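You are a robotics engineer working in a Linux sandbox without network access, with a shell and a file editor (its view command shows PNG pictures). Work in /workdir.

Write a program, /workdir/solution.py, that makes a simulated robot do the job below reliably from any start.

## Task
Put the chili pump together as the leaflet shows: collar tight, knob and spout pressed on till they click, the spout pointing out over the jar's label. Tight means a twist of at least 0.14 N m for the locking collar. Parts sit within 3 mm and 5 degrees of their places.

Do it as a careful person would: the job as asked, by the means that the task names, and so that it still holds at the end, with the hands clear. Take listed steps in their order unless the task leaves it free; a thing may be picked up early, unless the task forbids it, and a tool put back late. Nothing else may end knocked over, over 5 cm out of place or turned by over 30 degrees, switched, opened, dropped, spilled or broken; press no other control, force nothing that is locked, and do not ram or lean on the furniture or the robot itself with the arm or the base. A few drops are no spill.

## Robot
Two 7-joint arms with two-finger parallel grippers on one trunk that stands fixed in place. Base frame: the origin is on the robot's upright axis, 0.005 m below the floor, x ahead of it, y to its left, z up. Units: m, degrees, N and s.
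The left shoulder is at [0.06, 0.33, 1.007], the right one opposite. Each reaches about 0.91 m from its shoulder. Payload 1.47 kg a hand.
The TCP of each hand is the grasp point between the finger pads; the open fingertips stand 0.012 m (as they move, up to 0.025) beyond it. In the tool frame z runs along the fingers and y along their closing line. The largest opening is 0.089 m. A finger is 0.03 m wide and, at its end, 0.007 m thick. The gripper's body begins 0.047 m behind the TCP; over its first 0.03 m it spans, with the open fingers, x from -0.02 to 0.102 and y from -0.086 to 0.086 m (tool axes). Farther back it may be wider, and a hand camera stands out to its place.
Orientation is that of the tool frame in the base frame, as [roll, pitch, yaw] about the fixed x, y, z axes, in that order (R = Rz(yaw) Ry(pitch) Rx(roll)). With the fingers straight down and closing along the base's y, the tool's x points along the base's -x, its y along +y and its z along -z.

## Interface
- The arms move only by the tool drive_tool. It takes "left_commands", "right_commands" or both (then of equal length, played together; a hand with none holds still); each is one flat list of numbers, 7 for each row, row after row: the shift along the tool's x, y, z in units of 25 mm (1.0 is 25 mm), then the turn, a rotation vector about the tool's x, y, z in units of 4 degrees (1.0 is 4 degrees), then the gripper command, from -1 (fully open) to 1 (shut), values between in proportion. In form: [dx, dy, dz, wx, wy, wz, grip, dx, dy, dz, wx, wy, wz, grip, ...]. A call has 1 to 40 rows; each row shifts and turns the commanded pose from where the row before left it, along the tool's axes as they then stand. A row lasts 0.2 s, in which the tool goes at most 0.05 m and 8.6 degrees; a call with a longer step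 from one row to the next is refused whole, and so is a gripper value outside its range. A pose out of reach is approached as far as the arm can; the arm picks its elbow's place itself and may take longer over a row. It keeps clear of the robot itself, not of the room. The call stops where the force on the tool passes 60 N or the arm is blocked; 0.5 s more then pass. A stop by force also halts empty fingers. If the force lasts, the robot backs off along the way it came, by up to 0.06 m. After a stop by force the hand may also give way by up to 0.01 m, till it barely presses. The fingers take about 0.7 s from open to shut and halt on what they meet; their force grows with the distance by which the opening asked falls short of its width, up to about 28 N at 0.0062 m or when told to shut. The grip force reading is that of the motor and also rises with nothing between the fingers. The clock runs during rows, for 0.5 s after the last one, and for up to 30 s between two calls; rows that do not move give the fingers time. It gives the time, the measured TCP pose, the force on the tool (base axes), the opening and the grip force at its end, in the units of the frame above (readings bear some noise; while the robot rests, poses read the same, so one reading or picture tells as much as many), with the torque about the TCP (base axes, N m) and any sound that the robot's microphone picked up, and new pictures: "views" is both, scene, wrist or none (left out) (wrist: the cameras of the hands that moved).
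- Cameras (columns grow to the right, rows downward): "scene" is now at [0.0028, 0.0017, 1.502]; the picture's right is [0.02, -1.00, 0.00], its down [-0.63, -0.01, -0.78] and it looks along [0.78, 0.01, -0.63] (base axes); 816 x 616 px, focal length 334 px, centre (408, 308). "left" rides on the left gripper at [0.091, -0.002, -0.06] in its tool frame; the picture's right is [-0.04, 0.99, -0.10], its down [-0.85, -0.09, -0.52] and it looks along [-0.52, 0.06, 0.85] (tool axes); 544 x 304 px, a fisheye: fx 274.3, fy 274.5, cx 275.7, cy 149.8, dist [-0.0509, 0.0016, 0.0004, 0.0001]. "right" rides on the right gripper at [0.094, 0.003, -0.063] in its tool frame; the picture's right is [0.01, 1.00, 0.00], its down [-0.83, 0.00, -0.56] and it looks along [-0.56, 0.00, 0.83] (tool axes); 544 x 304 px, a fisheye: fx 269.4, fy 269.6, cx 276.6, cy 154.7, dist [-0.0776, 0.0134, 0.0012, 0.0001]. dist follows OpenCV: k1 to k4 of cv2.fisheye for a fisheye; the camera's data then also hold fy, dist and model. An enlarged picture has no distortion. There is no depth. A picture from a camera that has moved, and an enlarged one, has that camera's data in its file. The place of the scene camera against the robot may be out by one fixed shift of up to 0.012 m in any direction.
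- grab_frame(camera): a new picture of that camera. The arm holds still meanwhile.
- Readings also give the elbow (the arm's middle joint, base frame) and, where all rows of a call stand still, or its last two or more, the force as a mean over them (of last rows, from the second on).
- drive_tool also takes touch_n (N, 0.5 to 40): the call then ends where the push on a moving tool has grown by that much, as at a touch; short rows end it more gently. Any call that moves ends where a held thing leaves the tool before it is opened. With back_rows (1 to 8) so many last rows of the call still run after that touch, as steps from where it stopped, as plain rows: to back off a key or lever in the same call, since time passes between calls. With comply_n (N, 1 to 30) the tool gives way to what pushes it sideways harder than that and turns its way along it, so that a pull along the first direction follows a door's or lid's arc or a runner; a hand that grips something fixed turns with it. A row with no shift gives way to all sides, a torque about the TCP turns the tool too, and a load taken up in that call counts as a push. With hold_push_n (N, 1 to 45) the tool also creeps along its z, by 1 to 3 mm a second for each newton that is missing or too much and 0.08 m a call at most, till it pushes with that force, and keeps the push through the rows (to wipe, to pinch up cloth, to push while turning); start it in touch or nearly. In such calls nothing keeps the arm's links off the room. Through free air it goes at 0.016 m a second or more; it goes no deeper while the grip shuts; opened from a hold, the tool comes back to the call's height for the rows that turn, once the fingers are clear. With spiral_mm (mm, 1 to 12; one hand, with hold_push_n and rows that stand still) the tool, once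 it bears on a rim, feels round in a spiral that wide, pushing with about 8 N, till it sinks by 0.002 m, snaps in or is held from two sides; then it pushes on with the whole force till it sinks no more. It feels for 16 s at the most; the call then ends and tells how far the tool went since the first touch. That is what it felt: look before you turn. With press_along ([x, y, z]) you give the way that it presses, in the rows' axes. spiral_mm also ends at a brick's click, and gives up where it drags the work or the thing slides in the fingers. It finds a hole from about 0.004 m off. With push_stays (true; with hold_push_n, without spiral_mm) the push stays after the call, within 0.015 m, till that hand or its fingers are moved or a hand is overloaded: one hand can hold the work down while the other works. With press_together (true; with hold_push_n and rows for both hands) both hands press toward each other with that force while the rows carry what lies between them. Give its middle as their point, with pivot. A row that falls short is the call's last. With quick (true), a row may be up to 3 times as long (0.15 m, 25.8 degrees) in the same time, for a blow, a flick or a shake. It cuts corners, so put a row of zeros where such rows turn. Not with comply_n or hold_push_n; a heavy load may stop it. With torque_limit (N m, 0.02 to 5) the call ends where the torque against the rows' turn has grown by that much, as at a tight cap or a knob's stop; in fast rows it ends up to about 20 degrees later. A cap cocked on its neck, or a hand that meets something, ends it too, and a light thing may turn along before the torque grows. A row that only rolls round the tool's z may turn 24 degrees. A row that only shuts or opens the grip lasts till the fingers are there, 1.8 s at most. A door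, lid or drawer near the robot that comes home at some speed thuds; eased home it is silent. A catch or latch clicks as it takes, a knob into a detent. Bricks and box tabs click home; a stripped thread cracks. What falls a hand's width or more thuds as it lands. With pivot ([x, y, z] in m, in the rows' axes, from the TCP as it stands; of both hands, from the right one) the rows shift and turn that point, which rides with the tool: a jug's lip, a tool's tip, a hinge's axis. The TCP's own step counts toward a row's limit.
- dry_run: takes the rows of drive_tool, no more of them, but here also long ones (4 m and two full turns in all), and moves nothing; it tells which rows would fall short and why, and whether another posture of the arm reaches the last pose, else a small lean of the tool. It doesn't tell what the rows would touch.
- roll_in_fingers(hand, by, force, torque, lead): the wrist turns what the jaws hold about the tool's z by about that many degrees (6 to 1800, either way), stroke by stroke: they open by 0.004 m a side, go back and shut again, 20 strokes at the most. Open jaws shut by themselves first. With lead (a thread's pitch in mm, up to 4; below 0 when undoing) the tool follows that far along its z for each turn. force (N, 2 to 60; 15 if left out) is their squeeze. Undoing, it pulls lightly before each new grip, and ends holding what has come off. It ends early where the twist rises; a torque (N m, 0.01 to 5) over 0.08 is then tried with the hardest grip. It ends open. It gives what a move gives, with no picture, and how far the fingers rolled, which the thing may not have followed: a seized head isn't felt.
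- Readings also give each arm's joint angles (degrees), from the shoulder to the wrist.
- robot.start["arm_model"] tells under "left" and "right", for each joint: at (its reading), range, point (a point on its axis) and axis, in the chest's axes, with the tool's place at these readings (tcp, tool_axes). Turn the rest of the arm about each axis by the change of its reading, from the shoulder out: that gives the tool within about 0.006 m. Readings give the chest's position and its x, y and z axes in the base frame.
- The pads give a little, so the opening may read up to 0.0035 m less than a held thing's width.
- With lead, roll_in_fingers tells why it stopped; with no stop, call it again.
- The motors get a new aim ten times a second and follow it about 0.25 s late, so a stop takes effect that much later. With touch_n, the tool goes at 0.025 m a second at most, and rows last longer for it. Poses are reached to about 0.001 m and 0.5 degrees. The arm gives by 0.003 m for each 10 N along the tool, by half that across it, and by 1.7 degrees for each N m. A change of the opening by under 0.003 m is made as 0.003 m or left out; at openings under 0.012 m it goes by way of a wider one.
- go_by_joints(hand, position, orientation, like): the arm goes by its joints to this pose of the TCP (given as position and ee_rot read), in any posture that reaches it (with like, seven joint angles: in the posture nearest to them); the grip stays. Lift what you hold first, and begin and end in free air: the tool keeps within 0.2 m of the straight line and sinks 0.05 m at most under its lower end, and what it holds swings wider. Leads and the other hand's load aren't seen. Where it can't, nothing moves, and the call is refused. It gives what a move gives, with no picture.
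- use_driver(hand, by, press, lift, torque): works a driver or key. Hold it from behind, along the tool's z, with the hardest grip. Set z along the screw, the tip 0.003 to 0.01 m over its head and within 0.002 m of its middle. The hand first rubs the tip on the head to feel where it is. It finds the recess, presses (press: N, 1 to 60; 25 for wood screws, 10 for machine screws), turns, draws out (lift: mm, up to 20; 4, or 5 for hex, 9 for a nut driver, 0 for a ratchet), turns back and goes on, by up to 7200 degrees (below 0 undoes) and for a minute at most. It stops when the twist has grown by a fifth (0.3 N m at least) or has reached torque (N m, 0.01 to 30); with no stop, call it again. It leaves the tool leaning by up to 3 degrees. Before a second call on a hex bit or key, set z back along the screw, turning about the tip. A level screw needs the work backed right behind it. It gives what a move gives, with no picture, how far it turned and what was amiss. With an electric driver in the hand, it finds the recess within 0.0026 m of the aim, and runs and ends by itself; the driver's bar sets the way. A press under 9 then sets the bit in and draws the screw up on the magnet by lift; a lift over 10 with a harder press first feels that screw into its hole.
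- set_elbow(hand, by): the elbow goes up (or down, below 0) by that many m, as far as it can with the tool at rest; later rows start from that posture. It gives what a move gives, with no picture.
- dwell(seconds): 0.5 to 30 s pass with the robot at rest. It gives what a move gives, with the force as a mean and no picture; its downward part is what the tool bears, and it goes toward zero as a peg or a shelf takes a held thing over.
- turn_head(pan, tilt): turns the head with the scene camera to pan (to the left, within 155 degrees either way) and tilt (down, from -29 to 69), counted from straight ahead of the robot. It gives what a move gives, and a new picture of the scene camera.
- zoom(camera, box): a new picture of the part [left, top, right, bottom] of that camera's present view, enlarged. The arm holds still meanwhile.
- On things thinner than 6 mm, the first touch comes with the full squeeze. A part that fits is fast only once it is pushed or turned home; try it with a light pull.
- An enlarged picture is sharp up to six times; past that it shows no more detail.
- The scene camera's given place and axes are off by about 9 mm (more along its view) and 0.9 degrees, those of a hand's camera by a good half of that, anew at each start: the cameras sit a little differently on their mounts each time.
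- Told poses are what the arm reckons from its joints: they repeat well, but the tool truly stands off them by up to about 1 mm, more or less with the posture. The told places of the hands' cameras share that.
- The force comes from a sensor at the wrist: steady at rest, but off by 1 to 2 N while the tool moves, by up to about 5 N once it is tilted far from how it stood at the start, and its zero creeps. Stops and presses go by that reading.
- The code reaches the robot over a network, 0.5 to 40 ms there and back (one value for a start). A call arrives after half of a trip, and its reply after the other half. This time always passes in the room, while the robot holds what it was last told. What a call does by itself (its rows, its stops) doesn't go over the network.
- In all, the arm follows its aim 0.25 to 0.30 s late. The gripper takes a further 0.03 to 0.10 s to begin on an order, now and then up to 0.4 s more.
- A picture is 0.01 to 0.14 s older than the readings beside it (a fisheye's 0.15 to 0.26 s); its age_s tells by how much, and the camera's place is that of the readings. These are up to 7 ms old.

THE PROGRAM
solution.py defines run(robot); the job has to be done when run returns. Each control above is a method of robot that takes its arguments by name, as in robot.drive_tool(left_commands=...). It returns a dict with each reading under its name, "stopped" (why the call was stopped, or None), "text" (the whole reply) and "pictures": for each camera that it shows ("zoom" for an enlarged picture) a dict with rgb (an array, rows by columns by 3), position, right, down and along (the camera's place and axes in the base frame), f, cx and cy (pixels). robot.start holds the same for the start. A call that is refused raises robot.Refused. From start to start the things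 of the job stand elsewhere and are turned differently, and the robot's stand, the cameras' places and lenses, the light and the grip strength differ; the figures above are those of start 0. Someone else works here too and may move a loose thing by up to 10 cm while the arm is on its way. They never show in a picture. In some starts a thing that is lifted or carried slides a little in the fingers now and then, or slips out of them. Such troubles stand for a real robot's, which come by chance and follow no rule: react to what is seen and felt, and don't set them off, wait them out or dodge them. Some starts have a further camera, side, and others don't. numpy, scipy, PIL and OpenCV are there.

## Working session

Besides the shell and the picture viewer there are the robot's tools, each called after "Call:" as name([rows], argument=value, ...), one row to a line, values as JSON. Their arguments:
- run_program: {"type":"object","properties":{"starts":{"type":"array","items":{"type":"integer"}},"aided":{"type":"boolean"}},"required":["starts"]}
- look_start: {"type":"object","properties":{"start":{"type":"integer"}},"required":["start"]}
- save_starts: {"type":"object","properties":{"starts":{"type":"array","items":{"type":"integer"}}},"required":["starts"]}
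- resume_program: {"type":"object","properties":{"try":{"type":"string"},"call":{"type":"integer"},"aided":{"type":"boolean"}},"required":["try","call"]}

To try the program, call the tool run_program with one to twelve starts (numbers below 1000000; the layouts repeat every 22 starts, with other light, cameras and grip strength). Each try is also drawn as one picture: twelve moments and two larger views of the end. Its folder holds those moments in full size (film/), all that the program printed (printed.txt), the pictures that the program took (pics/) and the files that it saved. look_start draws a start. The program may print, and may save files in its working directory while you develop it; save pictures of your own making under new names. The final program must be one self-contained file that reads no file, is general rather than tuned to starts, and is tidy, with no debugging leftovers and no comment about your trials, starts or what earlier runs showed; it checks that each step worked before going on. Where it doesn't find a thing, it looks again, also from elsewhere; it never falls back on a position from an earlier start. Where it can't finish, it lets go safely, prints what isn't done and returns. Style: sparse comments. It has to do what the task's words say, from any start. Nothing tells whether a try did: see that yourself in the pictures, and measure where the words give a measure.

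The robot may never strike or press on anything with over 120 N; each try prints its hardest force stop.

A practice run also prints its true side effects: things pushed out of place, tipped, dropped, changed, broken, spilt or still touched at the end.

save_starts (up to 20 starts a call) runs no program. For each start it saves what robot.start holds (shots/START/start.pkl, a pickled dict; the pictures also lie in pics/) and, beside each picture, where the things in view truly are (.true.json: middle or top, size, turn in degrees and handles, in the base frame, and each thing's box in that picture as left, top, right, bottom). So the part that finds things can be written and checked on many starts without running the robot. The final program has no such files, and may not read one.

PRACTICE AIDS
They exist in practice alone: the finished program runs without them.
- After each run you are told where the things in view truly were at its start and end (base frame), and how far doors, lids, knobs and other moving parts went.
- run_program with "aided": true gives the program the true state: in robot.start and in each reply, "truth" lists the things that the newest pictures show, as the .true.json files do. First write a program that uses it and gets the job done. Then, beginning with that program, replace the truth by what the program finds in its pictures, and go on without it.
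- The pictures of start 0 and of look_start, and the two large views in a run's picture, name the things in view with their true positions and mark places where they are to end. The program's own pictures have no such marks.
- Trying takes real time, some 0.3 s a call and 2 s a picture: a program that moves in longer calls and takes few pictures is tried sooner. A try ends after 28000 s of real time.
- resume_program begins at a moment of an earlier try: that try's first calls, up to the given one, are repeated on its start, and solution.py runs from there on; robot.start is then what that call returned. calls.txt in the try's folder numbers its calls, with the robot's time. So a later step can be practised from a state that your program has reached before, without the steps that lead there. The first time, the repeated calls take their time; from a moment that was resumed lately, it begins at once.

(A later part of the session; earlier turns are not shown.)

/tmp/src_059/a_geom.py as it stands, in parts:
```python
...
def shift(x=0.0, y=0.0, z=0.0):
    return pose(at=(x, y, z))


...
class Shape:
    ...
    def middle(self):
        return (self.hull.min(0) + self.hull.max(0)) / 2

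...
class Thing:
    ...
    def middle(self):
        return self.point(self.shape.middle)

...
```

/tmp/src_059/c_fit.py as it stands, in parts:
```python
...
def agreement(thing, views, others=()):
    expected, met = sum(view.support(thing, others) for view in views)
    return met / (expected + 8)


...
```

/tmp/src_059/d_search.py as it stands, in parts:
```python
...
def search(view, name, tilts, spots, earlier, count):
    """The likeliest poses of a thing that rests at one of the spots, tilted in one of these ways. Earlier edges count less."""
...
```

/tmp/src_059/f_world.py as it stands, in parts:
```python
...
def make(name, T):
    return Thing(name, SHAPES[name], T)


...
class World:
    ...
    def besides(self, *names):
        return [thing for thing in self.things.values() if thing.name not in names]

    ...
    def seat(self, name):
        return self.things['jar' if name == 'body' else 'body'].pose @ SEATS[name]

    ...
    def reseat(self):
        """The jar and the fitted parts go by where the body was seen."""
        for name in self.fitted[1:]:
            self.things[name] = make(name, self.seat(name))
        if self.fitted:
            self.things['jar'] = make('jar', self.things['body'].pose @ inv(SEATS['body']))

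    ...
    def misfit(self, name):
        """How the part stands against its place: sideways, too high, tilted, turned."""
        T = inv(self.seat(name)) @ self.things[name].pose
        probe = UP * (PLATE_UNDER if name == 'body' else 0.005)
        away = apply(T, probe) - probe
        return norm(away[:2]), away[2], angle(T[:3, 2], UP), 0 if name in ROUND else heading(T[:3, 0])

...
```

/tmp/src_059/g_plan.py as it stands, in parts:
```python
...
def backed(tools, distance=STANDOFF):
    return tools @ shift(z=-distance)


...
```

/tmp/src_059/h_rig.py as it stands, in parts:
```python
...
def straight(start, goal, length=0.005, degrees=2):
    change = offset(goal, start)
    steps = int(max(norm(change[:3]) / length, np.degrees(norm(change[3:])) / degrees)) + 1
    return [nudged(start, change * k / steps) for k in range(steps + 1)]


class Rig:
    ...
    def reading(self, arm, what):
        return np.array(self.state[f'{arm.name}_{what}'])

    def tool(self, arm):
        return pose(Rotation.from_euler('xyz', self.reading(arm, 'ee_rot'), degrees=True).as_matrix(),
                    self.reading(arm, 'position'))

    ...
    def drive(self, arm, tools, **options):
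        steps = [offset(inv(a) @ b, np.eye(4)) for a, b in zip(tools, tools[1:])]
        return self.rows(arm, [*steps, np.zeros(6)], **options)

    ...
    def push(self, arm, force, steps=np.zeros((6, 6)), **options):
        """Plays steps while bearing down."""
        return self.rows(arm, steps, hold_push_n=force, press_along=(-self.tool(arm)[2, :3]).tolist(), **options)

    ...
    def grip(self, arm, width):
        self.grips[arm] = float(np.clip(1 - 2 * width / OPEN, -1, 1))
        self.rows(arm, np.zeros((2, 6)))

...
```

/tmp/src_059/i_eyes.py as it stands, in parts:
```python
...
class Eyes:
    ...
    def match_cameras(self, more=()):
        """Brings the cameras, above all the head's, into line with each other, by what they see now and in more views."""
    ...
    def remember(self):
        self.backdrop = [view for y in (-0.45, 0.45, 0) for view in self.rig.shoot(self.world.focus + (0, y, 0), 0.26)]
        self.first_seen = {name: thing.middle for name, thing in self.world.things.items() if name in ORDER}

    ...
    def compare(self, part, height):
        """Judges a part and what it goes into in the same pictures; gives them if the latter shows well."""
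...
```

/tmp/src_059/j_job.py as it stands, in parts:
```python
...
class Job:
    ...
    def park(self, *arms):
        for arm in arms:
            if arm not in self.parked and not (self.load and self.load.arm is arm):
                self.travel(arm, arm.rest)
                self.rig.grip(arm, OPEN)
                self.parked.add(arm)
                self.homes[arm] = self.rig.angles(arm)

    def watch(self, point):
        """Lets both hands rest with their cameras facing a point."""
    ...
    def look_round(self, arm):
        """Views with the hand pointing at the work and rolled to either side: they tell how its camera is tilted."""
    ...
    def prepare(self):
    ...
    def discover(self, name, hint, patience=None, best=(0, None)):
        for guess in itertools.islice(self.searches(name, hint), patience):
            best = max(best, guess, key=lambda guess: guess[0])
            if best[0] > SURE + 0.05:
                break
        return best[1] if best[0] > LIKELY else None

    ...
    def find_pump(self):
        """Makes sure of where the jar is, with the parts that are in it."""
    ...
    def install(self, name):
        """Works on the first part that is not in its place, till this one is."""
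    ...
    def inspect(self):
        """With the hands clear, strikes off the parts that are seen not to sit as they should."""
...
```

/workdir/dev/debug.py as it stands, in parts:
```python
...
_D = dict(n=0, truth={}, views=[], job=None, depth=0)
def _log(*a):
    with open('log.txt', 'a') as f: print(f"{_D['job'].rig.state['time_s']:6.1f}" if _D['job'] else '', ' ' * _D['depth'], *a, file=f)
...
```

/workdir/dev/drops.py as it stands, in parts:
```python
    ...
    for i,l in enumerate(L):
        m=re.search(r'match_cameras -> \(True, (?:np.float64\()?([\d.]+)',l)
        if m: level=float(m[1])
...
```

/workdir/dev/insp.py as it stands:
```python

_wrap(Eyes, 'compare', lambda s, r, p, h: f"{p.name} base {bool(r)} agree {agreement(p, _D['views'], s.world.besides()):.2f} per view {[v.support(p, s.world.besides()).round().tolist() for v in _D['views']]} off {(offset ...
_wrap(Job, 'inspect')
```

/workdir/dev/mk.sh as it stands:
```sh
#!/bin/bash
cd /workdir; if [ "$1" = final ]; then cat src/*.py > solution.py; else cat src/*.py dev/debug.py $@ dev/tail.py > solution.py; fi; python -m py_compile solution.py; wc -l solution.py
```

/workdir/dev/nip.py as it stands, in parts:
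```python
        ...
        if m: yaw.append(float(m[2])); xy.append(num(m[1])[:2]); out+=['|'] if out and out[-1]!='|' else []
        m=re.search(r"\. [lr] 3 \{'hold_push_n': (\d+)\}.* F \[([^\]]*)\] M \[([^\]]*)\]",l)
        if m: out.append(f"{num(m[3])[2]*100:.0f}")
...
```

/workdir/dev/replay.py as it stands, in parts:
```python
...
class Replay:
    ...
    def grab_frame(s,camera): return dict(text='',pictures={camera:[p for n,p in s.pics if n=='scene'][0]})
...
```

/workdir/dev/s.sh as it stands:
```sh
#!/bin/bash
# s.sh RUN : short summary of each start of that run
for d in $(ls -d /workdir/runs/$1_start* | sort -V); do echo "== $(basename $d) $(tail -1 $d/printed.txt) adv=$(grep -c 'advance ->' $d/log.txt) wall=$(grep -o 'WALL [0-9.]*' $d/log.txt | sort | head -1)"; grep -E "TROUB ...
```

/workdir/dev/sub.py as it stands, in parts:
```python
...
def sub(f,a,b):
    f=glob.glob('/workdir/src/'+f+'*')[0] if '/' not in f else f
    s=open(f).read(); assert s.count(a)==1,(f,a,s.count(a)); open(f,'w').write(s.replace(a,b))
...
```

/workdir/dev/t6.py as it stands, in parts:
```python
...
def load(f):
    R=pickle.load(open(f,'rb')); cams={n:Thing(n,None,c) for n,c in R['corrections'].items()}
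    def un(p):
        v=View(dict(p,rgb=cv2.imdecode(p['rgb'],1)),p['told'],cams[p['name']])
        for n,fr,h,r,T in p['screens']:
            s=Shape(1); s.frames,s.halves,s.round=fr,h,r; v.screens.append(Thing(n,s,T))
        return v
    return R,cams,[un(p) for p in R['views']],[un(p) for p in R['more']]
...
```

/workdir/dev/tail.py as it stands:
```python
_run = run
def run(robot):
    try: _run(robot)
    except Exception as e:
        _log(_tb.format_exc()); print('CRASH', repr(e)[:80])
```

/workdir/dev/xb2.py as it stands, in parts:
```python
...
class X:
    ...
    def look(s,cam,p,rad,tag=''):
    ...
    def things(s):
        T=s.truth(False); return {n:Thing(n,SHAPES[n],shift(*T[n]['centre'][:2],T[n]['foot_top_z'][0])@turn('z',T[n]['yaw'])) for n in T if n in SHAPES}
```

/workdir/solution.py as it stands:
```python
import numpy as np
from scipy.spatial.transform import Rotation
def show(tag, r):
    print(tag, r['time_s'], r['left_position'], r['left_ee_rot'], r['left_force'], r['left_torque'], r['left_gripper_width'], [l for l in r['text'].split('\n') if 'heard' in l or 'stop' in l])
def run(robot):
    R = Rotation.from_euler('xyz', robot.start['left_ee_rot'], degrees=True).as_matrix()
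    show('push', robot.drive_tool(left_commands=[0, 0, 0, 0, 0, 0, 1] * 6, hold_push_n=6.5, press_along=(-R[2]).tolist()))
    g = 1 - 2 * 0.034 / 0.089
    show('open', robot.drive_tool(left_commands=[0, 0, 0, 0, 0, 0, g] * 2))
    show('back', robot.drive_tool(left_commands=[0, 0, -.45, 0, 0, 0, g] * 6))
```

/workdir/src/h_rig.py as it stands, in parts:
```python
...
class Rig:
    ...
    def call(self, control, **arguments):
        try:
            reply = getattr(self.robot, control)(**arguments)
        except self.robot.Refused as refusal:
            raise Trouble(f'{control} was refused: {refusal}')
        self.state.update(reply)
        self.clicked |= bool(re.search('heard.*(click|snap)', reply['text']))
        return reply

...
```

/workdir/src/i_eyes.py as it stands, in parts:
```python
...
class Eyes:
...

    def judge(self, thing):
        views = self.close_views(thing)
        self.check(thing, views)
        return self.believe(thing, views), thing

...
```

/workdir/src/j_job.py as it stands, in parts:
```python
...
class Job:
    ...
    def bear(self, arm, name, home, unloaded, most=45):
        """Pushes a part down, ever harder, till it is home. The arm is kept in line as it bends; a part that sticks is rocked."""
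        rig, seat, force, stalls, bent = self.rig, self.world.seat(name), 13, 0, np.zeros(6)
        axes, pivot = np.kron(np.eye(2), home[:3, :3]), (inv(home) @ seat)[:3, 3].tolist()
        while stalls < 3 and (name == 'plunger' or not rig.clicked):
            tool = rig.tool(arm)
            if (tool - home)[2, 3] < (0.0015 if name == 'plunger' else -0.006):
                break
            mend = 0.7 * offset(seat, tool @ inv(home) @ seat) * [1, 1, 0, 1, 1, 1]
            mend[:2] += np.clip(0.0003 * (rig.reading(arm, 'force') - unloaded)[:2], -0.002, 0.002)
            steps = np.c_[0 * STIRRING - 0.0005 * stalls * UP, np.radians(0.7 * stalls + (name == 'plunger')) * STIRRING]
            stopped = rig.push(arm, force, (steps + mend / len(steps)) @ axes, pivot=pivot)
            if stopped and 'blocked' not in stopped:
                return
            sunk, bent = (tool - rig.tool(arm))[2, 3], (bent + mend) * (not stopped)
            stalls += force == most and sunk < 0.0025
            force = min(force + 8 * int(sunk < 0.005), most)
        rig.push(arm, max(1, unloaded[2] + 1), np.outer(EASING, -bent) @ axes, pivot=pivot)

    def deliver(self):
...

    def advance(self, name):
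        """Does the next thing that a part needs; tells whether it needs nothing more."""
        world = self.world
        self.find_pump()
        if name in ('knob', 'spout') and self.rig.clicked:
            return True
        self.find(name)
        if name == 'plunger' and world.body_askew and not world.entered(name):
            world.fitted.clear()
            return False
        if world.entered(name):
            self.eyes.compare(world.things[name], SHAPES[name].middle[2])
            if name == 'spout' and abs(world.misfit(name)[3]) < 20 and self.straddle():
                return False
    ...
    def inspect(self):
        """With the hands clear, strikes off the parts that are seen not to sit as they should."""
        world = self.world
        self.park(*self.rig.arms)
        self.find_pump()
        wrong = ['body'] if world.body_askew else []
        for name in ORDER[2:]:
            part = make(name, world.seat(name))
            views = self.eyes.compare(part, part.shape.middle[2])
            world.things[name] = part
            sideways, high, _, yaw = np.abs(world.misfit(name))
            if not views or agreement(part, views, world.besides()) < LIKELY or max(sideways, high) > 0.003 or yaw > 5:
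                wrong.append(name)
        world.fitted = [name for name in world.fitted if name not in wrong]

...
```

```bash
cd /workdir && cat dev/sub.py && python - <<'E'
exec(open('/workdir/dev/sub.py').read())
sub('h', """        self.clicked |= bool(re.search('heard.*(click|snap)', reply['text']))
""", """        for sound in re.findall('click|snap|pop', ' '.join(re.findall('heard.*', reply['text']))):
            self.clicked = sound != 'pop'
""")
sub('j', """        rig.push(arm, max(1, unloaded[2] + 1), np.outer(EASING, -bent) @ axes, pivot=pivot)
""", """        light = max(1, unloaded[2] + 5)  # a part that is let go with no push on it may pop off
        for force in ((rig.reading(arm, 'force')[2] + light) / 2, light):
            rig.push(arm, max(force, light), np.outer(EASING, -bent / 2) @ axes, pivot=pivot)
""")
sub('j', """    def advance(self, name):
""", """    def snapped(self, name):
        \"\"\"Whether a part has clicked on, and is neither heard nor seen to have come loose again.\"\"\"
        rig = self.rig
        if name == 'spout' and rig.clicked:
            self.park(*rig.arms)
            if self.eyes.sees_in_place(name) and self.world.misfit(name)[2] > 3:
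                rig.clicked = False
        return name in ('knob', 'spout') and rig.clicked

    def advance(self, name):
""")
sub('j', """        if name in ('knob', 'spout') and self.rig.clicked:
""", """        if self.snapped(name):
""")
sub('j', """            part = make(name, world.seat(name))
            views = self.eyes.compare(part, part.shape.middle[2])
            world.things[name] = part
            sideways, high, _, yaw = np.abs(world.misfit(name))
            if not views or agreement(part, views, world.besides()) < LIKELY or max(sideways, high) > 0.003 or yaw > 5:
""", """            seen = self.eyes.sees_in_place(name)
            sideways, high, tilt, yaw = np.abs(world.misfit(name))
            if not seen or max(sideways, high) > 0.003 or max(tilt, yaw) > 5:
""")
sub('i', """    def judge(self, thing):
""", """    def sees_in_place(self, name):
        \"\"\"Whether a part shows at or next to its place; its pose is taken from that look.\"\"\"
        world, part = self.world, make(name, self.world.seat(name))
        views = self.compare(part, part.shape.middle[2])
        world.things[name] = part
        return bool(views) and agreement(part, views, world.besides()) > LIKELY

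    def judge(self, thing):
""")
E
cat > dev/pop.py <<'E'

# test hook: tugs the spout off once after its click; on every other start the pop is not heard
_withdraw = Job.withdraw
def withdraw(self, arm, width):
    rig = self.rig
    if len(self.world.fitted) == 4 and rig.clicked and not _D.get('popped'):
        _D['popped'] = True
        rig.push(arm, 1)
        for _ in range(3):
            if rig.clicked:
                t = rig.tool(arm); rig.drive(arm, [t, shift(z=0.003) @ t])
        _log('HOOK popped', not rig.clicked)
        _withdraw(self, arm, width)
        if self.world.things['jar'].at[1] > 0.2: rig.clicked = True; _log('HOOK deaf')
        return
    _withdraw(self, arm, width)
Job.withdraw = withdraw
E
diff -r /tmp/src_059 src; dev/mk.sh dev/insp.py dev/pop.py
```

```text
import glob
def sub(f,a,b):
    f=glob.glob('/workdir/src/'+f+'*')[0] if '/' not in f else f
    s=open(f).read(); assert s.count(a)==1,(f,a,s.count(a)); open(f,'w').write(s.replace(a,b))
def redef(f,name,text):
    """replace the def of that name"""
    import ast
    f=glob.glob('/workdir/src/'+f+'*')[0]; s=open(f).read()
    n=[n for n in ast.walk(ast.parse(s)) if isinstance(n,ast.FunctionDef) and n.name==name]; assert len(n)==1,(name,len(n)); n=n[0]
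    L=s.split('\n'); a=min([n.lineno]+[d.lineno for d in n.decorator_list])-1
    open(f,'w').write('\n'.join(L[:a]+(text.strip('\n').split('\n') if text else [])+L[n.end_lineno+(0 if text else 1):]))
diff -r /tmp/src_059/h_rig.py src/h_rig.py
33c33,34
<         self.clicked |= bool(re.search('heard.*(click|snap)', reply['text']))
---
>         for sound in re.findall('click|snap|pop', ' '.join(re.findall('heard.*', reply['text']))):
>             self.clicked = sound != 'pop'
diff -r /tmp/src_059/i_eyes.py src/i_eyes.py
256a257,263
>     def sees_in_place(self, name):
>         """Whether a part shows at or next to its place; its pose is taken from that look."""
>         world, part = self.world, make(name, self.world.seat(name))
>         views = self.compare(part, part.shape.middle[2])
>         world.things[name] = part
>         return bool(views) and agreement(part, views, world.besides()) > LIKELY
> 
diff -r /tmp/src_059/j_job.py src/j_job.py
378c378,380
<         rig.push(arm, max(1, unloaded[2] + 1), np.outer(EASING, -bent) @ axes, pivot=pivot)
---
>         light = max(1, unloaded[2] + 5)  # a part that is let go with no push on it may pop off
>         for force in ((rig.reading(arm, 'force')[2] + light) / 2, light):
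>             rig.push(arm, max(force, light), np.outer(EASING, -bent / 2) @ axes, pivot=pivot)
509a512,520
>     def snapped(self, name):
>         """Whether a part has clicked on, and is neither heard nor seen to have come loose again."""
>         rig = self.rig
>         if name == 'spout' and rig.clicked:
>             self.park(*rig.arms)
>             if self.eyes.sees_in_place(name) and self.world.misfit(name)[2] > 3:
>                 rig.clicked = False
>         return name in ('knob', 'spout') and rig.clicked
> 
514c525
<         if name in ('knob', 'spout') and self.rig.clicked:
---
>         if self.snapped(name):
590,594c601,603
<             part = make(name, world.seat(name))
<             views = self.eyes.compare(part, part.shape.middle[2])
<             world.things[name] = part
<             sideways, high, _, yaw = np.abs(world.misfit(name))
<             if not views or agreement(part, views, world.besides()) < LIKELY or max(sideways, high) > 0.003 or yaw > 5:
---
>             seen = self.eyes.sees_in_place(name)
>             sideways, high, tilt, yaw = np.abs(world.misfit(name))
>             if not seen or max(sideways, high) > 0.003 or max(tilt, yaw) > 5:
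2432 solution.py
```

Call:
run_program(starts=[215,147,153,160])

```text
start 215: the program ran to its end; ended at 713 s after 557 calls; force stops 0; side effects: none; picture: runs/065_start215/film.png
truly, at the start (base frame, m): pump jar middle [0.659, 0.332, 0.799], turned 90.0 degrees; pump body middle [0.614, 0.148, 0.827], turned 148.0 degrees; pump plunger middle [0.664, 0.082, 0.796], turned -83.0 degrees; locking collar middle [0.529, 0.085, 0.756], turned 118.0 degrees; pump spout middle [0.635, 0.003, 0.754], turned 17.0 degrees; pump parts board middle [0.617, 0.094, 0.753], turned -81.0 degrees
truly, at the end (base frame, m): pump jar middle [0.666, 0.332, 0.799], turned 90.0 degrees; pump body middle [0.666, 0.332, 0.834], turned 90.0 degrees; pump plunger middle [0.641, 0.332, 0.915], turned -69.0 degrees; locking collar middle [0.641, 0.332, 0.911], turned 156.0 degrees; plunger knob middle [0.641, 0.332, 0.965], turned 14.0 degrees; pump spout middle [0.731, 0.332, 0.902], turned 90.0 degrees
The pump is put together.

start 147: the program ran to its end; ended at 780 s after 579 calls; force stops 0; side effects: none; picture: runs/065_start147/film.png
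truly, at the start (base frame, m): pump jar middle [0.665, 0.035, 0.806], turned 82.0 degrees; pump body middle [0.707, -0.176, 0.835], turned 10.0 degrees; pump plunger middle [0.738, -0.28, 0.804], turned 124.0 degrees; locking collar middle [0.629, -0.287, 0.763], turned -87.0 degrees; plunger knob middle [0.628, -0.355, 0.765], turned 173.0 degrees; pump spout middle [0.773, -0.383, 0.757], turned -64.0 degrees; pump parts board middle [0.701, -0.249, 0.761], turned -106.0 degrees
truly, at the end (base frame, m): pump jar middle [0.669, 0.035, 0.806], turned 81.0 degrees; pump body middle [0.669, 0.035, 0.842], turned 81.0 degrees; pump plunger middle [0.644, 0.039, 0.923], turned 153.0 degrees; locking collar middle [0.644, 0.039, 0.918], turned -107.0 degrees; plunger knob middle [0.644, 0.039, 0.972], turned 141.0 degrees; pump spout middle [0.733, 0.025, 0.909], turned 81.0 degrees
The pump is put together.

start 153: the program ran to its end; ended at 632 s after 504 calls; force stops 0; side effects: none; picture: runs/065_start153/film.png
truly, at the start (base frame, m): pump jar middle [0.64, 0.215, 0.804], turned 158.0 degrees; pump body middle [0.632, 0.038, 0.832], turned -133.0 degrees; pump plunger middle [0.67, -0.069, 0.801], turned -78.0 degrees; locking collar middle [0.57, -0.038, 0.761], turned 44.0 degrees; plunger knob middle [0.692, -0.13, 0.763], turned 62.0 degrees; pump spout middle [0.613, -0.249, 0.75], turned 117.0 degrees; pump parts board middle [0.627, -0.045, 0.758], turned -95.0 degrees
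truly, at the end (base frame, m): pump jar middle [0.65, 0.209, 0.804], turned 158.0 degrees; pump body middle [0.65, 0.209, 0.839], turned 158.0 degrees; pump plunger middle [0.641, 0.186, 0.92], turned -56.0 degrees; locking collar middle [0.641, 0.186, 0.916], turned 74.0 degrees; plunger knob middle [0.641, 0.186, 0.97], turned 37.0 degrees; pump spout middle [0.675, 0.269, 0.907], turned 158.0 degrees
The pump is put together.

start 160: the program ran to its end; ended at 692 s after 537 calls; force stops 0; side effects: none; picture: runs/065_start160/film.png
truly, at the start (base frame, m): pump jar middle [0.659, 0.199, 0.801], turned -153.0 degrees; pump body middle [0.646, -0.005, 0.829], turned 105.0 degrees; pump plunger middle [0.695, -0.071, 0.798], turned 125.0 degrees; locking collar middle [0.73, -0.124, 0.758], turned 29.0 degrees; plunger knob middle [0.523, -0.188, 0.75], turned 76.0 degrees; pump spout middle [0.649, -0.154, 0.757], turned -33.0 degrees; pump parts board middle [0.65, -0.05, 0.756], turned -91.0 degrees
truly, at the end (base frame, m): pump jar middle [0.664, 0.199, 0.801], turned -152.0 degrees; pump body middle [0.664, 0.199, 0.836], turned -152.0 degrees; pump plunger middle [0.676, 0.177, 0.917], turned 141.0 degrees; locking collar middle [0.676, 0.177, 0.913], turned 1.0 degrees; plunger knob middle [0.676, 0.177, 0.967], turned 125.0 degrees; pump spout middle [0.634, 0.256, 0.904], turned -152.0 degrees
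The pump is put together.
```

```bash
cd /workdir && dev/s.sh 065; for s in 215 147 153 160; do echo "== $s"; f=runs/065_start$s/log.txt; n=$(grep -n 'heard: snap' $f | sed -n 2p | cut -d: -f1); tail -n +$n $f | grep -E "heard|HOOK|straddle|press|advance ->|compare -> spout|gauge|hold_push" | sed -E "s/ +/ /g; s/, /,/g; s/per view.*\]\] off/off/; s/np.float64//; s/'hold_push_n': //" | cut -c1-170; done; python dev/ends.py 065 | cut -c1-200
```

```text
== 065_start147 The pump is put together. adv=14 wall=WALL 0.095
== 065_start153 The pump is put together. adv=12 wall=
== 065_start160 The pump is put together. adv=13 wall=
== 065_start215 The pump is put together. adv=12 wall=
 469.6 TROUBLE in advance the grip is not as wide as the part
 616.2 TROUBLE in advance the spout is not in the fingers
== 215
 690.5 . l 10 {13} [0.7001,0.3537,0.8935] [179.7,51.2,93.6] F [-4.4,0.9,12.8] M [-0.03,0.1,-0.04] w 0.0221 heard: snap
 692.2 . l 6 {(9.600000000000001)} [0.7001,0.3537,0.8935] [179.7,51.1,93.7] F [-3.4,0.9,9.8] M [-0.03,0.01,-0.01] w 0.0221
 694.0 . l 6 {(6.4)} [0.7001,0.3537,0.8935] [179.7,51.1,93.7] F [-2.0,0.9,6.7] M [-0.03,-0.05,-0.03] w 0.0221
 695.8 . l 6 {1} [0.7,0.3536,0.8937] [179.8,50.9,93.8] F [-0.8,0.8,-1.0] M [0.08,-0.18,0.0] w 0.0221
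 698.8 HOOK popped False
 702.2 HOOK deaf
 702.2 advance -> ('spout',False,array([ 0.0003,-0. ,0.5085,-0.1596])) 10.4s
 711.4 compare -> spout base True agree 0.72 off [ 0.1 -0. 0.2 -0.2 -0.4 -0.1] d092 0.2s
 711.4 advance -> ('spout',True,array([ 0. ,0.0002,0.4325,-0.0572])) 0.5s
 711.4 compare -> spout base True agree 0.71 off [ 0.1 0. 0.1 -0.1 -0.3 -0.1] d096 0.2s
== 147
 755.9 . l 10 {29} [0.7001,0.0292,0.9266] [179.9,-11.5,-9.1] F [-3.4,1.9,29.1] M [-0.1,-0.03,0.04] w 0.01 heard: snap
 757.6 . l 6 {(17.25)} [0.7003,0.0292,0.9266] [-180.0,-11.0,-9.1] F [-5.6,2.2,17.8] M [-0.24,-0.3,0.06] w 0.01
 759.4 . l 6 {(5.4)} [0.7007,0.0292,0.9266] [179.8,-10.5,-9.3] F [-4.0,1.0,5.6] M [-0.07,-0.26,0.03] w 0.01
 761.1 . l 6 {1} [0.7008,0.0292,0.9266] [179.8,-10.3,-9.3] F [-1.9,-1.5,2.0] M [-0.16,-0.32,0.01] w 0.01
 765.7 HOOK popped False
 769.0 advance -> ('spout',False,array([0.0005,0.0017,4.8677,1.1813])) 1.8s
 779.1 compare -> spout base True agree 0.81 off [ 0.3 0.2 -0.1 -0.2 0.2 0.8] d089 0.2s
 779.1 advance -> ('spout',True,array([ 0.0004,-0.0001,0.2302,0.8451])) 0.5s
 779.1 compare -> spout base True agree 0.80 off [ 0.3 0.2 -0.2 -0.3 0.2 0.8] d093 0.2s
== 153
 609.6 . l 20 {'touch_n': 3.5} [0.6451,0.2506,0.8978] [178.9,61.2,152.3] F [-1.1,0.0,-2.2] M [-0.12,-0.22,-0.02] w 0.0219 heard: snap stopped in row 17 (left hand): TOUCH
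 612.6 . l 6 {(4.2)} [0.6454,0.2505,0.8977] [178.9,61.5,152.2] F [-0.3,0.7,3.3] M [-0.09,-0.12,-0.09] w 0.0219
 614.3 . l 6 {(4.2)} [0.6453,0.2506,0.8978] [178.9,61.5,152.2] F [-0.4,0.9,3.0] M [-0.14,-0.17,-0.11] w 0.0219
 616.1 . l 6 {1} [0.6453,0.2506,0.8978] [179.0,61.4,152.3] F [-0.8,0.6,1.9] M [-0.17,-0.2,-0.09] w 0.0219
 619.0 HOOK popped False
 622.5 HOOK deaf
 622.5 advance -> ('spout',False,array([ 0.0006,-0. ,0.3252,-0.1159])) 6.8s
 630.3 compare -> spout base True agree 0.84 off [-0.1 -0.1 0.1 -0.1 0.5 -0.4] d080 0.2s
 630.3 advance -> ('spout',True,array([ 0.0001,0.0001,0.49 ,-0.3799])) 0.5s
 630.3 compare -> spout base True agree 0.84 off [-0.1 -0.1 0.2 -0.2 0.3 -0.5] d084 0.2s
== 160
 654.8 . r 6 {'touch_n': 3.5} [0.6295,0.2207,0.8901] [179.4,70.2,-154.7] F [-1.5,-2.4,-0.1] M [0.21,-0.18,0.07] w 0.022 heard: snap stopped in row 3 (right hand): TOUCH
 657.8 . r 6 {(5.0)} [0.6292,0.2207,0.89] [179.5,70.5,-154.7] F [-3.0,-5.4,5.1] M [0.18,-0.2,0.01] w 0.022
 659.5 . r 6 {(5.0)} [0.6293,0.2207,0.89] [179.5,70.5,-154.7] F [-2.5,-5.0,4.1] M [0.2,-0.23,0.01] w 0.022
 661.3 . r 6 {1} [0.6293,0.2207,0.8901] [179.6,70.2,-154.7] F [-0.5,-3.4,0.0] M [0.2,-0.23,0.02] w 0.022
 664.1 HOOK popped False
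 667.7 advance -> ('spout',False,array([ 0.0003,-0.0003,0.3103,-0.1389])) 2.1s
 691.1 compare -> spout base True agree 0.79 off [ 0.2 -0.1 0.1 -0.1 0.2 0.1] d085 0.2s
 691.1 advance -> ('spout',True,array([0.0002,0.0001,0.2523,0.0837])) 0.7s
 691.1 compare -> spout base True agree 0.80 off [ 0.2 -0.1 0. -0.2 0.3 0. ] d089 0.2s
065_start147   body 0.86 | collar 0.91 side 0.1 high -0.8 tilt 0.7 | knob 0.83 side 0.3 high +0.5 tilt 1.8 | spout 0.80 side 0.3 high +0.1 tilt 0.3 yaw +0.8 The pump is put together.
065_start153   body 0.90 | collar 0.93 side 0.1 high -0.9 tilt 0.6 | knob 0.82 side 0.5 high +0.3 tilt 1.5 | spout 0.83 side 0.3 high -0.0 tilt 0.4 yaw -0.4 The pump is put together.
065_start160   body 0.81 | collar 0.90 side 0.3 high -0.9 tilt 0.8 | knob 0.77 side 0.8 high +0.4 tilt 2.2 | spout 0.80 side 0.4 high -0.1 tilt 0.2 yaw -0.0 The pump is put together.
065_start215   body 0.91 | collar 0.91 side 0.2 high -1.0 tilt 0.6 | knob 0.80 side 0.2 high +0.1 tilt 2.3 | spout 0.72 side 0.1 high +0.1 tilt 0.3 yaw -0.1 The pump is put together.
```

```bash
cd /workdir && sed -n '/^class Arm/,/def chain/p' src/e_arm.py && python - <<'E'
import pickle,glob,json
s=pickle.load(open(sorted(glob.glob('/workdir/shots/1*/start.pkl'))[0],'rb'))
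model=json.dumps(s['arm_model'],default=lambda a:a.tolist())
open('/workdir/dev/repop.py','w').write('''
# resume test: the fingers open on the clicked spout (it pops), then the job goes on from the spout
def run(robot):
    start = dict(robot.start); start.setdefault('arm_model', %s)
    start['pictures'] = {c: robot.grab_frame(camera=c)['pictures'][c] for c in ('scene', 'left', 'right')}
    class Shim:
        def __getattr__(self, n): return start if n == 'start' else getattr(robot, n)
    job = Job(Shim()); _D['job'] = job
    rig, world, eyes = job.rig, job.world, job.eyes
    arm = rig.arms[0]; rig.clicked = True
    rig.grip(arm, 0.042); print('by ear, still clicked after opening:', rig.clicked)
    rig.drive(arm, straight(rig.tool(arm), backed(rig.tool(arm), .1), .012))
    rig.drive(arm, straight(rig.tool(arm), shift(-.1, 0, .13) @ rig.tool(arm), .012))
    job.prepare()
    world.things['body'] = make('body', job.discover('pump', np.array([.668, .332, .74])).pose @ SEATS['body'])
    world.fitted = list(ORDER[:4]); world.reseat()
    job.watch(world.focus + 0.04 * UP); eyes.match_cameras()
    world.things['leaflet'] = job.discover('leaflet', world.things['board'].at, 2)
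    eyes.match_cameras([v for a in rig.arms for v in job.look_round(a)]); eyes.remember()
    rig.clicked = True; job.find_pump(); print('by eye, still snapped:', job.snapped('spout'), np.round(world.misfit('spout'), 4))
    job.install('spout'); job.inspect(); print(world.fitted)
'''%model)
E
dev/mk.sh dev/insp.py dev/repop.py
```

```text
class Arm:
    """What an arm can reach with its elbow up, reckoned from the robot's own model of it."""

    def __init__(self, name, start):
        model = start['arm_model'][name]
        chest = pose(np.transpose(start['chest axes']), start['chest position'])
        points, axes = np.array(model['point']), unit(model['axis'])
        along = unit(model['tcp'] - points[6])
        self.name, self.shoulder = name, apply(chest, points[1])
        self.chest, self.points, self.axes = chest, points, axes
        self.angles, self.ranges = np.array(model['at']), np.array(model['range'])
        self.twists = [shift(*p) @ np.pad(np.cross(np.eye(3), a), (0, 1)) @ shift(*-p) for p, a in zip(points, axes)]
        self.tcp = pose(np.transpose(model['tool_axes']), model['tcp'])
        self.upper, self.fore = norm(points[3] - points[1]), norm(points[4] - points[3])
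        self.length, self.crank = (model['tcp'] - points[4]) @ along, norm(np.cross(points[6] - points[4], along))
        self.kink = np.arcsin(norm(np.cross(axes[4], unit(points[4] - points[3]))))
        self.roll_sign = np.sign(axes[6] @ along)
        side = np.sign(self.shoulder[1])
        self.rest = shift(*self.shoulder + REST) @ turn('z', side * 140) @ DOWN

    def posture(self, tools):
        """For tool poses: elbow, wrist, stretch (1 is straight), and the last three joints' angles."""
        along = tools[..., :3, 2]
        hub = tools[..., :3, 3] - self.length * along - self.shoulder
        forearm = unit(hub) - 0.4 * UP
        for _ in range(4):
            outward = unit(forearm - along * (forearm * along).sum(-1, keepdims=True))
            wrist = hub - self.crank * outward
            span, line, level = norm(wrist)[..., None], unit(wrist), unit(np.cross(UP, wrist))
            rise = np.cross(line, level)
            part = np.clip((span ** 2 + self.upper ** 2 - self.fore ** 2) / (2 * span), -self.upper, self.upper)
            height = np.sqrt(self.upper ** 2 - part ** 2)
            dip = np.arctan2(height, span - part) + self.kink
            forearm = line * np.cos(dip) - rise * np.sin(dip)
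        roll = np.degrees(np.arctan2(-(tools[..., :3, 1] * outward).sum(-1), (tools[..., :3, 0] * outward).sum(-1)))
        return (self.shoulder + line * part + rise * height, self.shoulder + wrist, span[..., 0] / (self.upper + self.fore),
                angle(np.cross(forearm, along), level), angle(forearm, along), roll)

    def room(self, tools):
        """How far the back of the hand keeps from the arm's own foot."""
        hub = tools[..., :3, 3] - self.length * tools[..., :3, 2] - self.shoulder
        return norm(np.maximum(hub, [-np.inf, -np.inf, 0])) - 0.185

    def strain(self, tools, slack=0):
        """A cost for each tool pose, infinite where it is out of reach. Slack (0 to 1) uses up the margins."""
        _, _, stretch, twist, bend, roll = self.posture(tools)
        room = self.room(tools)
        excesses = [(stretch - 0.92) / 0.07, (0.12 - room) / 0.05, twist / 150, (twist - 125) / 25, (35 - bend) / 25,
                    (roll / 190) ** 2, angle(tools[..., :3, 2], -UP) / 55]
        fine = ((room > 0.025 * (1 - slack)) & (stretch < 0.982 + 0.012 * slack)
                & (bend < 135 + 10 * slack) & (np.abs(roll) < 157 + 11 * slack))
        return np.where(fine, (np.maximum(excesses, 0) ** 2).sum(0), np.inf)

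    def leeway(self, angles):
        """How far the joints are from the nearest end of a range."""
        return np.minimum(angles - self.ranges[:, 0], self.ranges[:, 1] - angles).min(-1)

    def chain(self, angles):
2436 solution.py
```

Call:
resume_program(try="060_start215", call=656)

```text
start 215: the program ran to its end; ended at 877 s after 0 calls; force stops 0; side effects: chili body is still touched; chili spout is still touched; picture: runs/066_start215/film.png
truly, at the start (base frame, m): pump jar middle [0.659, 0.332, 0.799], turned 90.0 degrees; pump body middle [0.614, 0.148, 0.827], turned 148.0 degrees; pump plunger middle [0.664, 0.082, 0.796], turned -83.0 degrees; locking collar middle [0.529, 0.085, 0.756], turned 118.0 degrees; pump spout middle [0.635, 0.003, 0.754], turned 17.0 degrees; pump parts board middle [0.617, 0.094, 0.753], turned -81.0 degrees
truly, at the end (base frame, m): pump jar middle [0.668, 0.332, 0.799], turned 90.0 degrees; pump body middle [0.669, 0.331, 0.834], turned 90.0 degrees; pump plunger middle [0.644, 0.331, 0.915], turned -68.0 degrees; locking collar middle [0.644, 0.331, 0.911], turned 156.0 degrees; plunger knob middle [0.644, 0.331, 0.965], turned 13.0 degrees; pump spout middle [0.734, 0.331, 0.902], turned 90.0 degrees; pump leaflet middle [0.807, 0.58, 0.869], turned -74.0 degrees; pump parts board middle [0.617, 0.094, 0.753], turned -81.0 degrees
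CRASH NameError("name 'false' is not defined")
```

```bash
cd /workdir && sed -i 's/: false/: False/g; s/: true/: True/g; s/: null/: None/g; s/false,/False,/g; s/false\]/False]/g' dev/repop.py && ! grep -qE "\b(false|true|null)\b" dev/repop.py && dev/mk.sh dev/insp.py dev/repop.py
```

```text
2436 solution.py
```

Call:
resume_program(try="060_start215", call=656)

```text
start 215: the program ran to its end; ended at 1328 s after 266 calls; force stops 0; side effects: none; picture: runs/067_start215/film.png
truly, at the start (base frame, m): pump jar middle [0.659, 0.332, 0.799], turned 90.0 degrees; pump body middle [0.614, 0.148, 0.827], turned 148.0 degrees; pump plunger middle [0.664, 0.082, 0.796], turned -83.0 degrees; locking collar middle [0.529, 0.085, 0.756], turned 118.0 degrees; pump spout middle [0.635, 0.003, 0.754], turned 17.0 degrees; pump parts board middle [0.617, 0.094, 0.753], turned -81.0 degrees
truly, at the end (base frame, m): pump jar middle [0.668, 0.332, 0.799], turned 90.0 degrees; pump body middle [0.669, 0.331, 0.834], turned 90.0 degrees; pump plunger middle [0.644, 0.331, 0.915], turned -68.0 degrees; locking collar middle [0.644, 0.331, 0.911], turned 156.0 degrees; plunger knob middle [0.644, 0.331, 0.965], turned 13.0 degrees; pump spout middle [0.734, 0.331, 0.902], turned 90.0 degrees
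by ear, still clicked after opening: False
by eye, still snapped: False [0.0002 0.0057 8.913  0.0123]
['body', 'plunger', 'collar', 'knob', 'spout']
```

```bash
cd /workdir && f=runs/067_start215/log.txt; grep -E "heard|TROUBLE|straddle|press|advance|compare -> spout|gauge|hold_push|prepare|match_cam" $f | sed -E "s/ +/ /g; s/, /,/g; s/per view.*\]\] off/off/; s/np.float64//; s/'hold_push_n': //" | cut -c1-160; python dev/ends.py 067 | cut -c1-180
dev/mk.sh final; cp solution.py /tmp/final_068.py; rm -rf /tmp/src_068; cp -r src /tmp/src_068; python -m pyflakes solution.py 2>&1 | head; grep -nE "open\(|pickle|truth|_log|start ?[0-9]" solution.py | head; grep -n "print(" solution.py
```

```text
 878.1 . l 2 [0.7041,0.3516,0.8927] [179.6,49.3,90.0] F [-0.1,0.5,1.9] M [0.16,-0.02,0.0] w 0.042 heard: pop WALL 0.015
 884.3 prepare 
 922.0 match_cameras -> (True,(0.7353580071218839),array([-8.16,4.48,8.11,-0.19,-0.38,-0.75]),['board'],'d001') 0.6s
1194.8 match_cameras -> (True,(0.7343623922488365),array([ 1.73,-2.71,-0.37,-0.62,-0.92,-0.43]),['board','body','plunger','collar','knob','jar'],'d011') 0.8s
1269.6 match_cameras -> (True,(0.7344502419707294),array([ 0.43,-5.42,0.62,-0.83,-0.85,-0.58]),['board','body','plunger','collar','knob','jar','leaflet'],'d013'
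1269.6 compare -> spout base True agree 0.79 off [-0.6 0. 5.8 0.1 8.9 0. ] d015 0.2s
1269.6 advance spout
1269.6 gauge -> True 0.76 [0.0006 0.0054 8.4542 0.0947] d017 0.8s
1269.6 compare -> spout base True agree 0.79 off [-0.6 0. 5.7 0. 8.9 0. ] d018 0.2s
1269.6 straddle 
1284.8 compare -> spout base True agree 0.82 off [-0.6 -0.1 5.7 -0.5 9. -0.3] d019 0.2s
1286.3 TROUBLE in straddle the hand fell short
1286.3 advance spout
1286.3 gauge -> True 0.73 [ 0.0009 0.0062 8.7341 -0.188 ] d021 0.9s
1286.3 compare -> spout base True agree 0.81 off [-0.5 -0.1 5.6 -0.4 8.9 -0.2] d022 0.2s
1286.3 straddle 
1290.1 compare -> spout base True agree 0.82 off [-0.6 -0.2 5.7 -0.5 9.1 -0.3] d023 0.2s
1291.5 TROUBLE in straddle the hand fell short
1291.5 advance spout
1291.5 gauge -> True 0.71 [ 0.0001 0.0061 8.672 -0.1185] d025 0.9s
1291.5 compare -> spout base True agree 0.81 off [-0.7 -0.1 5.9 -0.4 9. -0.1] d026 0.2s
1291.5 straddle 
1296.6 compare -> spout base True agree 0.81 off [-0.5 -0.1 5.7 -0.3 9. -0.2] d027 0.2s
1297.9 TROUBLE in straddle the hand fell short
1297.9 advance spout
1297.9 gauge -> True 0.71 [ 0.0011 0.0042 8.741 -0.1283] d029 0.9s
1297.9 compare -> spout base True agree 0.82 off [-0.4 -0.1 5.7 -0.5 8.9 -0.3] d030 0.2s
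1297.9 straddle 
1297.9 press 
1302.7 compare -> spout base True agree 0.85 off [-0.4 -0.1 5.7 -0.3 9. -0.3] d031 0.2s
1311.2 . l 12 {8} [0.7259,0.331,0.9572] [179.9,-7.5,0.0] F [-0.4,-0.6,8.9] M [0.13,0.11,-0.03] w 0.0 heard: snap
1312.9 . l 6 {1} [0.725,0.3311,0.9574] [179.9,-7.2,-0.1] F [2.3,-0.7,2.1] M [0.14,-0.04,-0.01] w 0.0
1314.9 advance -> ('spout',False,array([ 0.0004,0.0056,9.0007,-0.2744])) 1.5s
1314.9 advance spout
1326.4 compare -> spout base True agree 0.74 off [-0. -0. 0.3 -0.2 -0.3 -0.2] d033 0.2s
1326.4 advance -> ('spout',True,array([ 0.0001,0.0003,0.3612,-0.2002])) 0.4s
1326.4 compare -> spout base True agree 0.73 off [-0.1 -0. 0.2 -0.3 -0.2 -0.2] d037 0.2s
067_start215   body 0.91 | collar 0.92 side 0.4 high -1.0 tilt 0.7 | knob 0.67 side 0.9 high +0.3 tilt 0.9 | spout 0.72 side 0.1 high +0.3 tilt 0.4 yaw -0.2 'collar', 'knob', 'spou
2317 solution.py
python3.13: No module named pyflakes
2312:        print(f'Stopped: {trouble}.')
2317:    print('Not done: ' + ', '.join(missing) + '.' if missing else 'The pump is put together.')
```

```bash
cd /workdir && cat src/*.py | cmp - solution.py && cmp solution.py /tmp/final_068.py && echo "final build in place" && ls -d runs/* | sort -V | tail -2
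```

```text
final build in place
runs/066_start215
runs/067_start215
```

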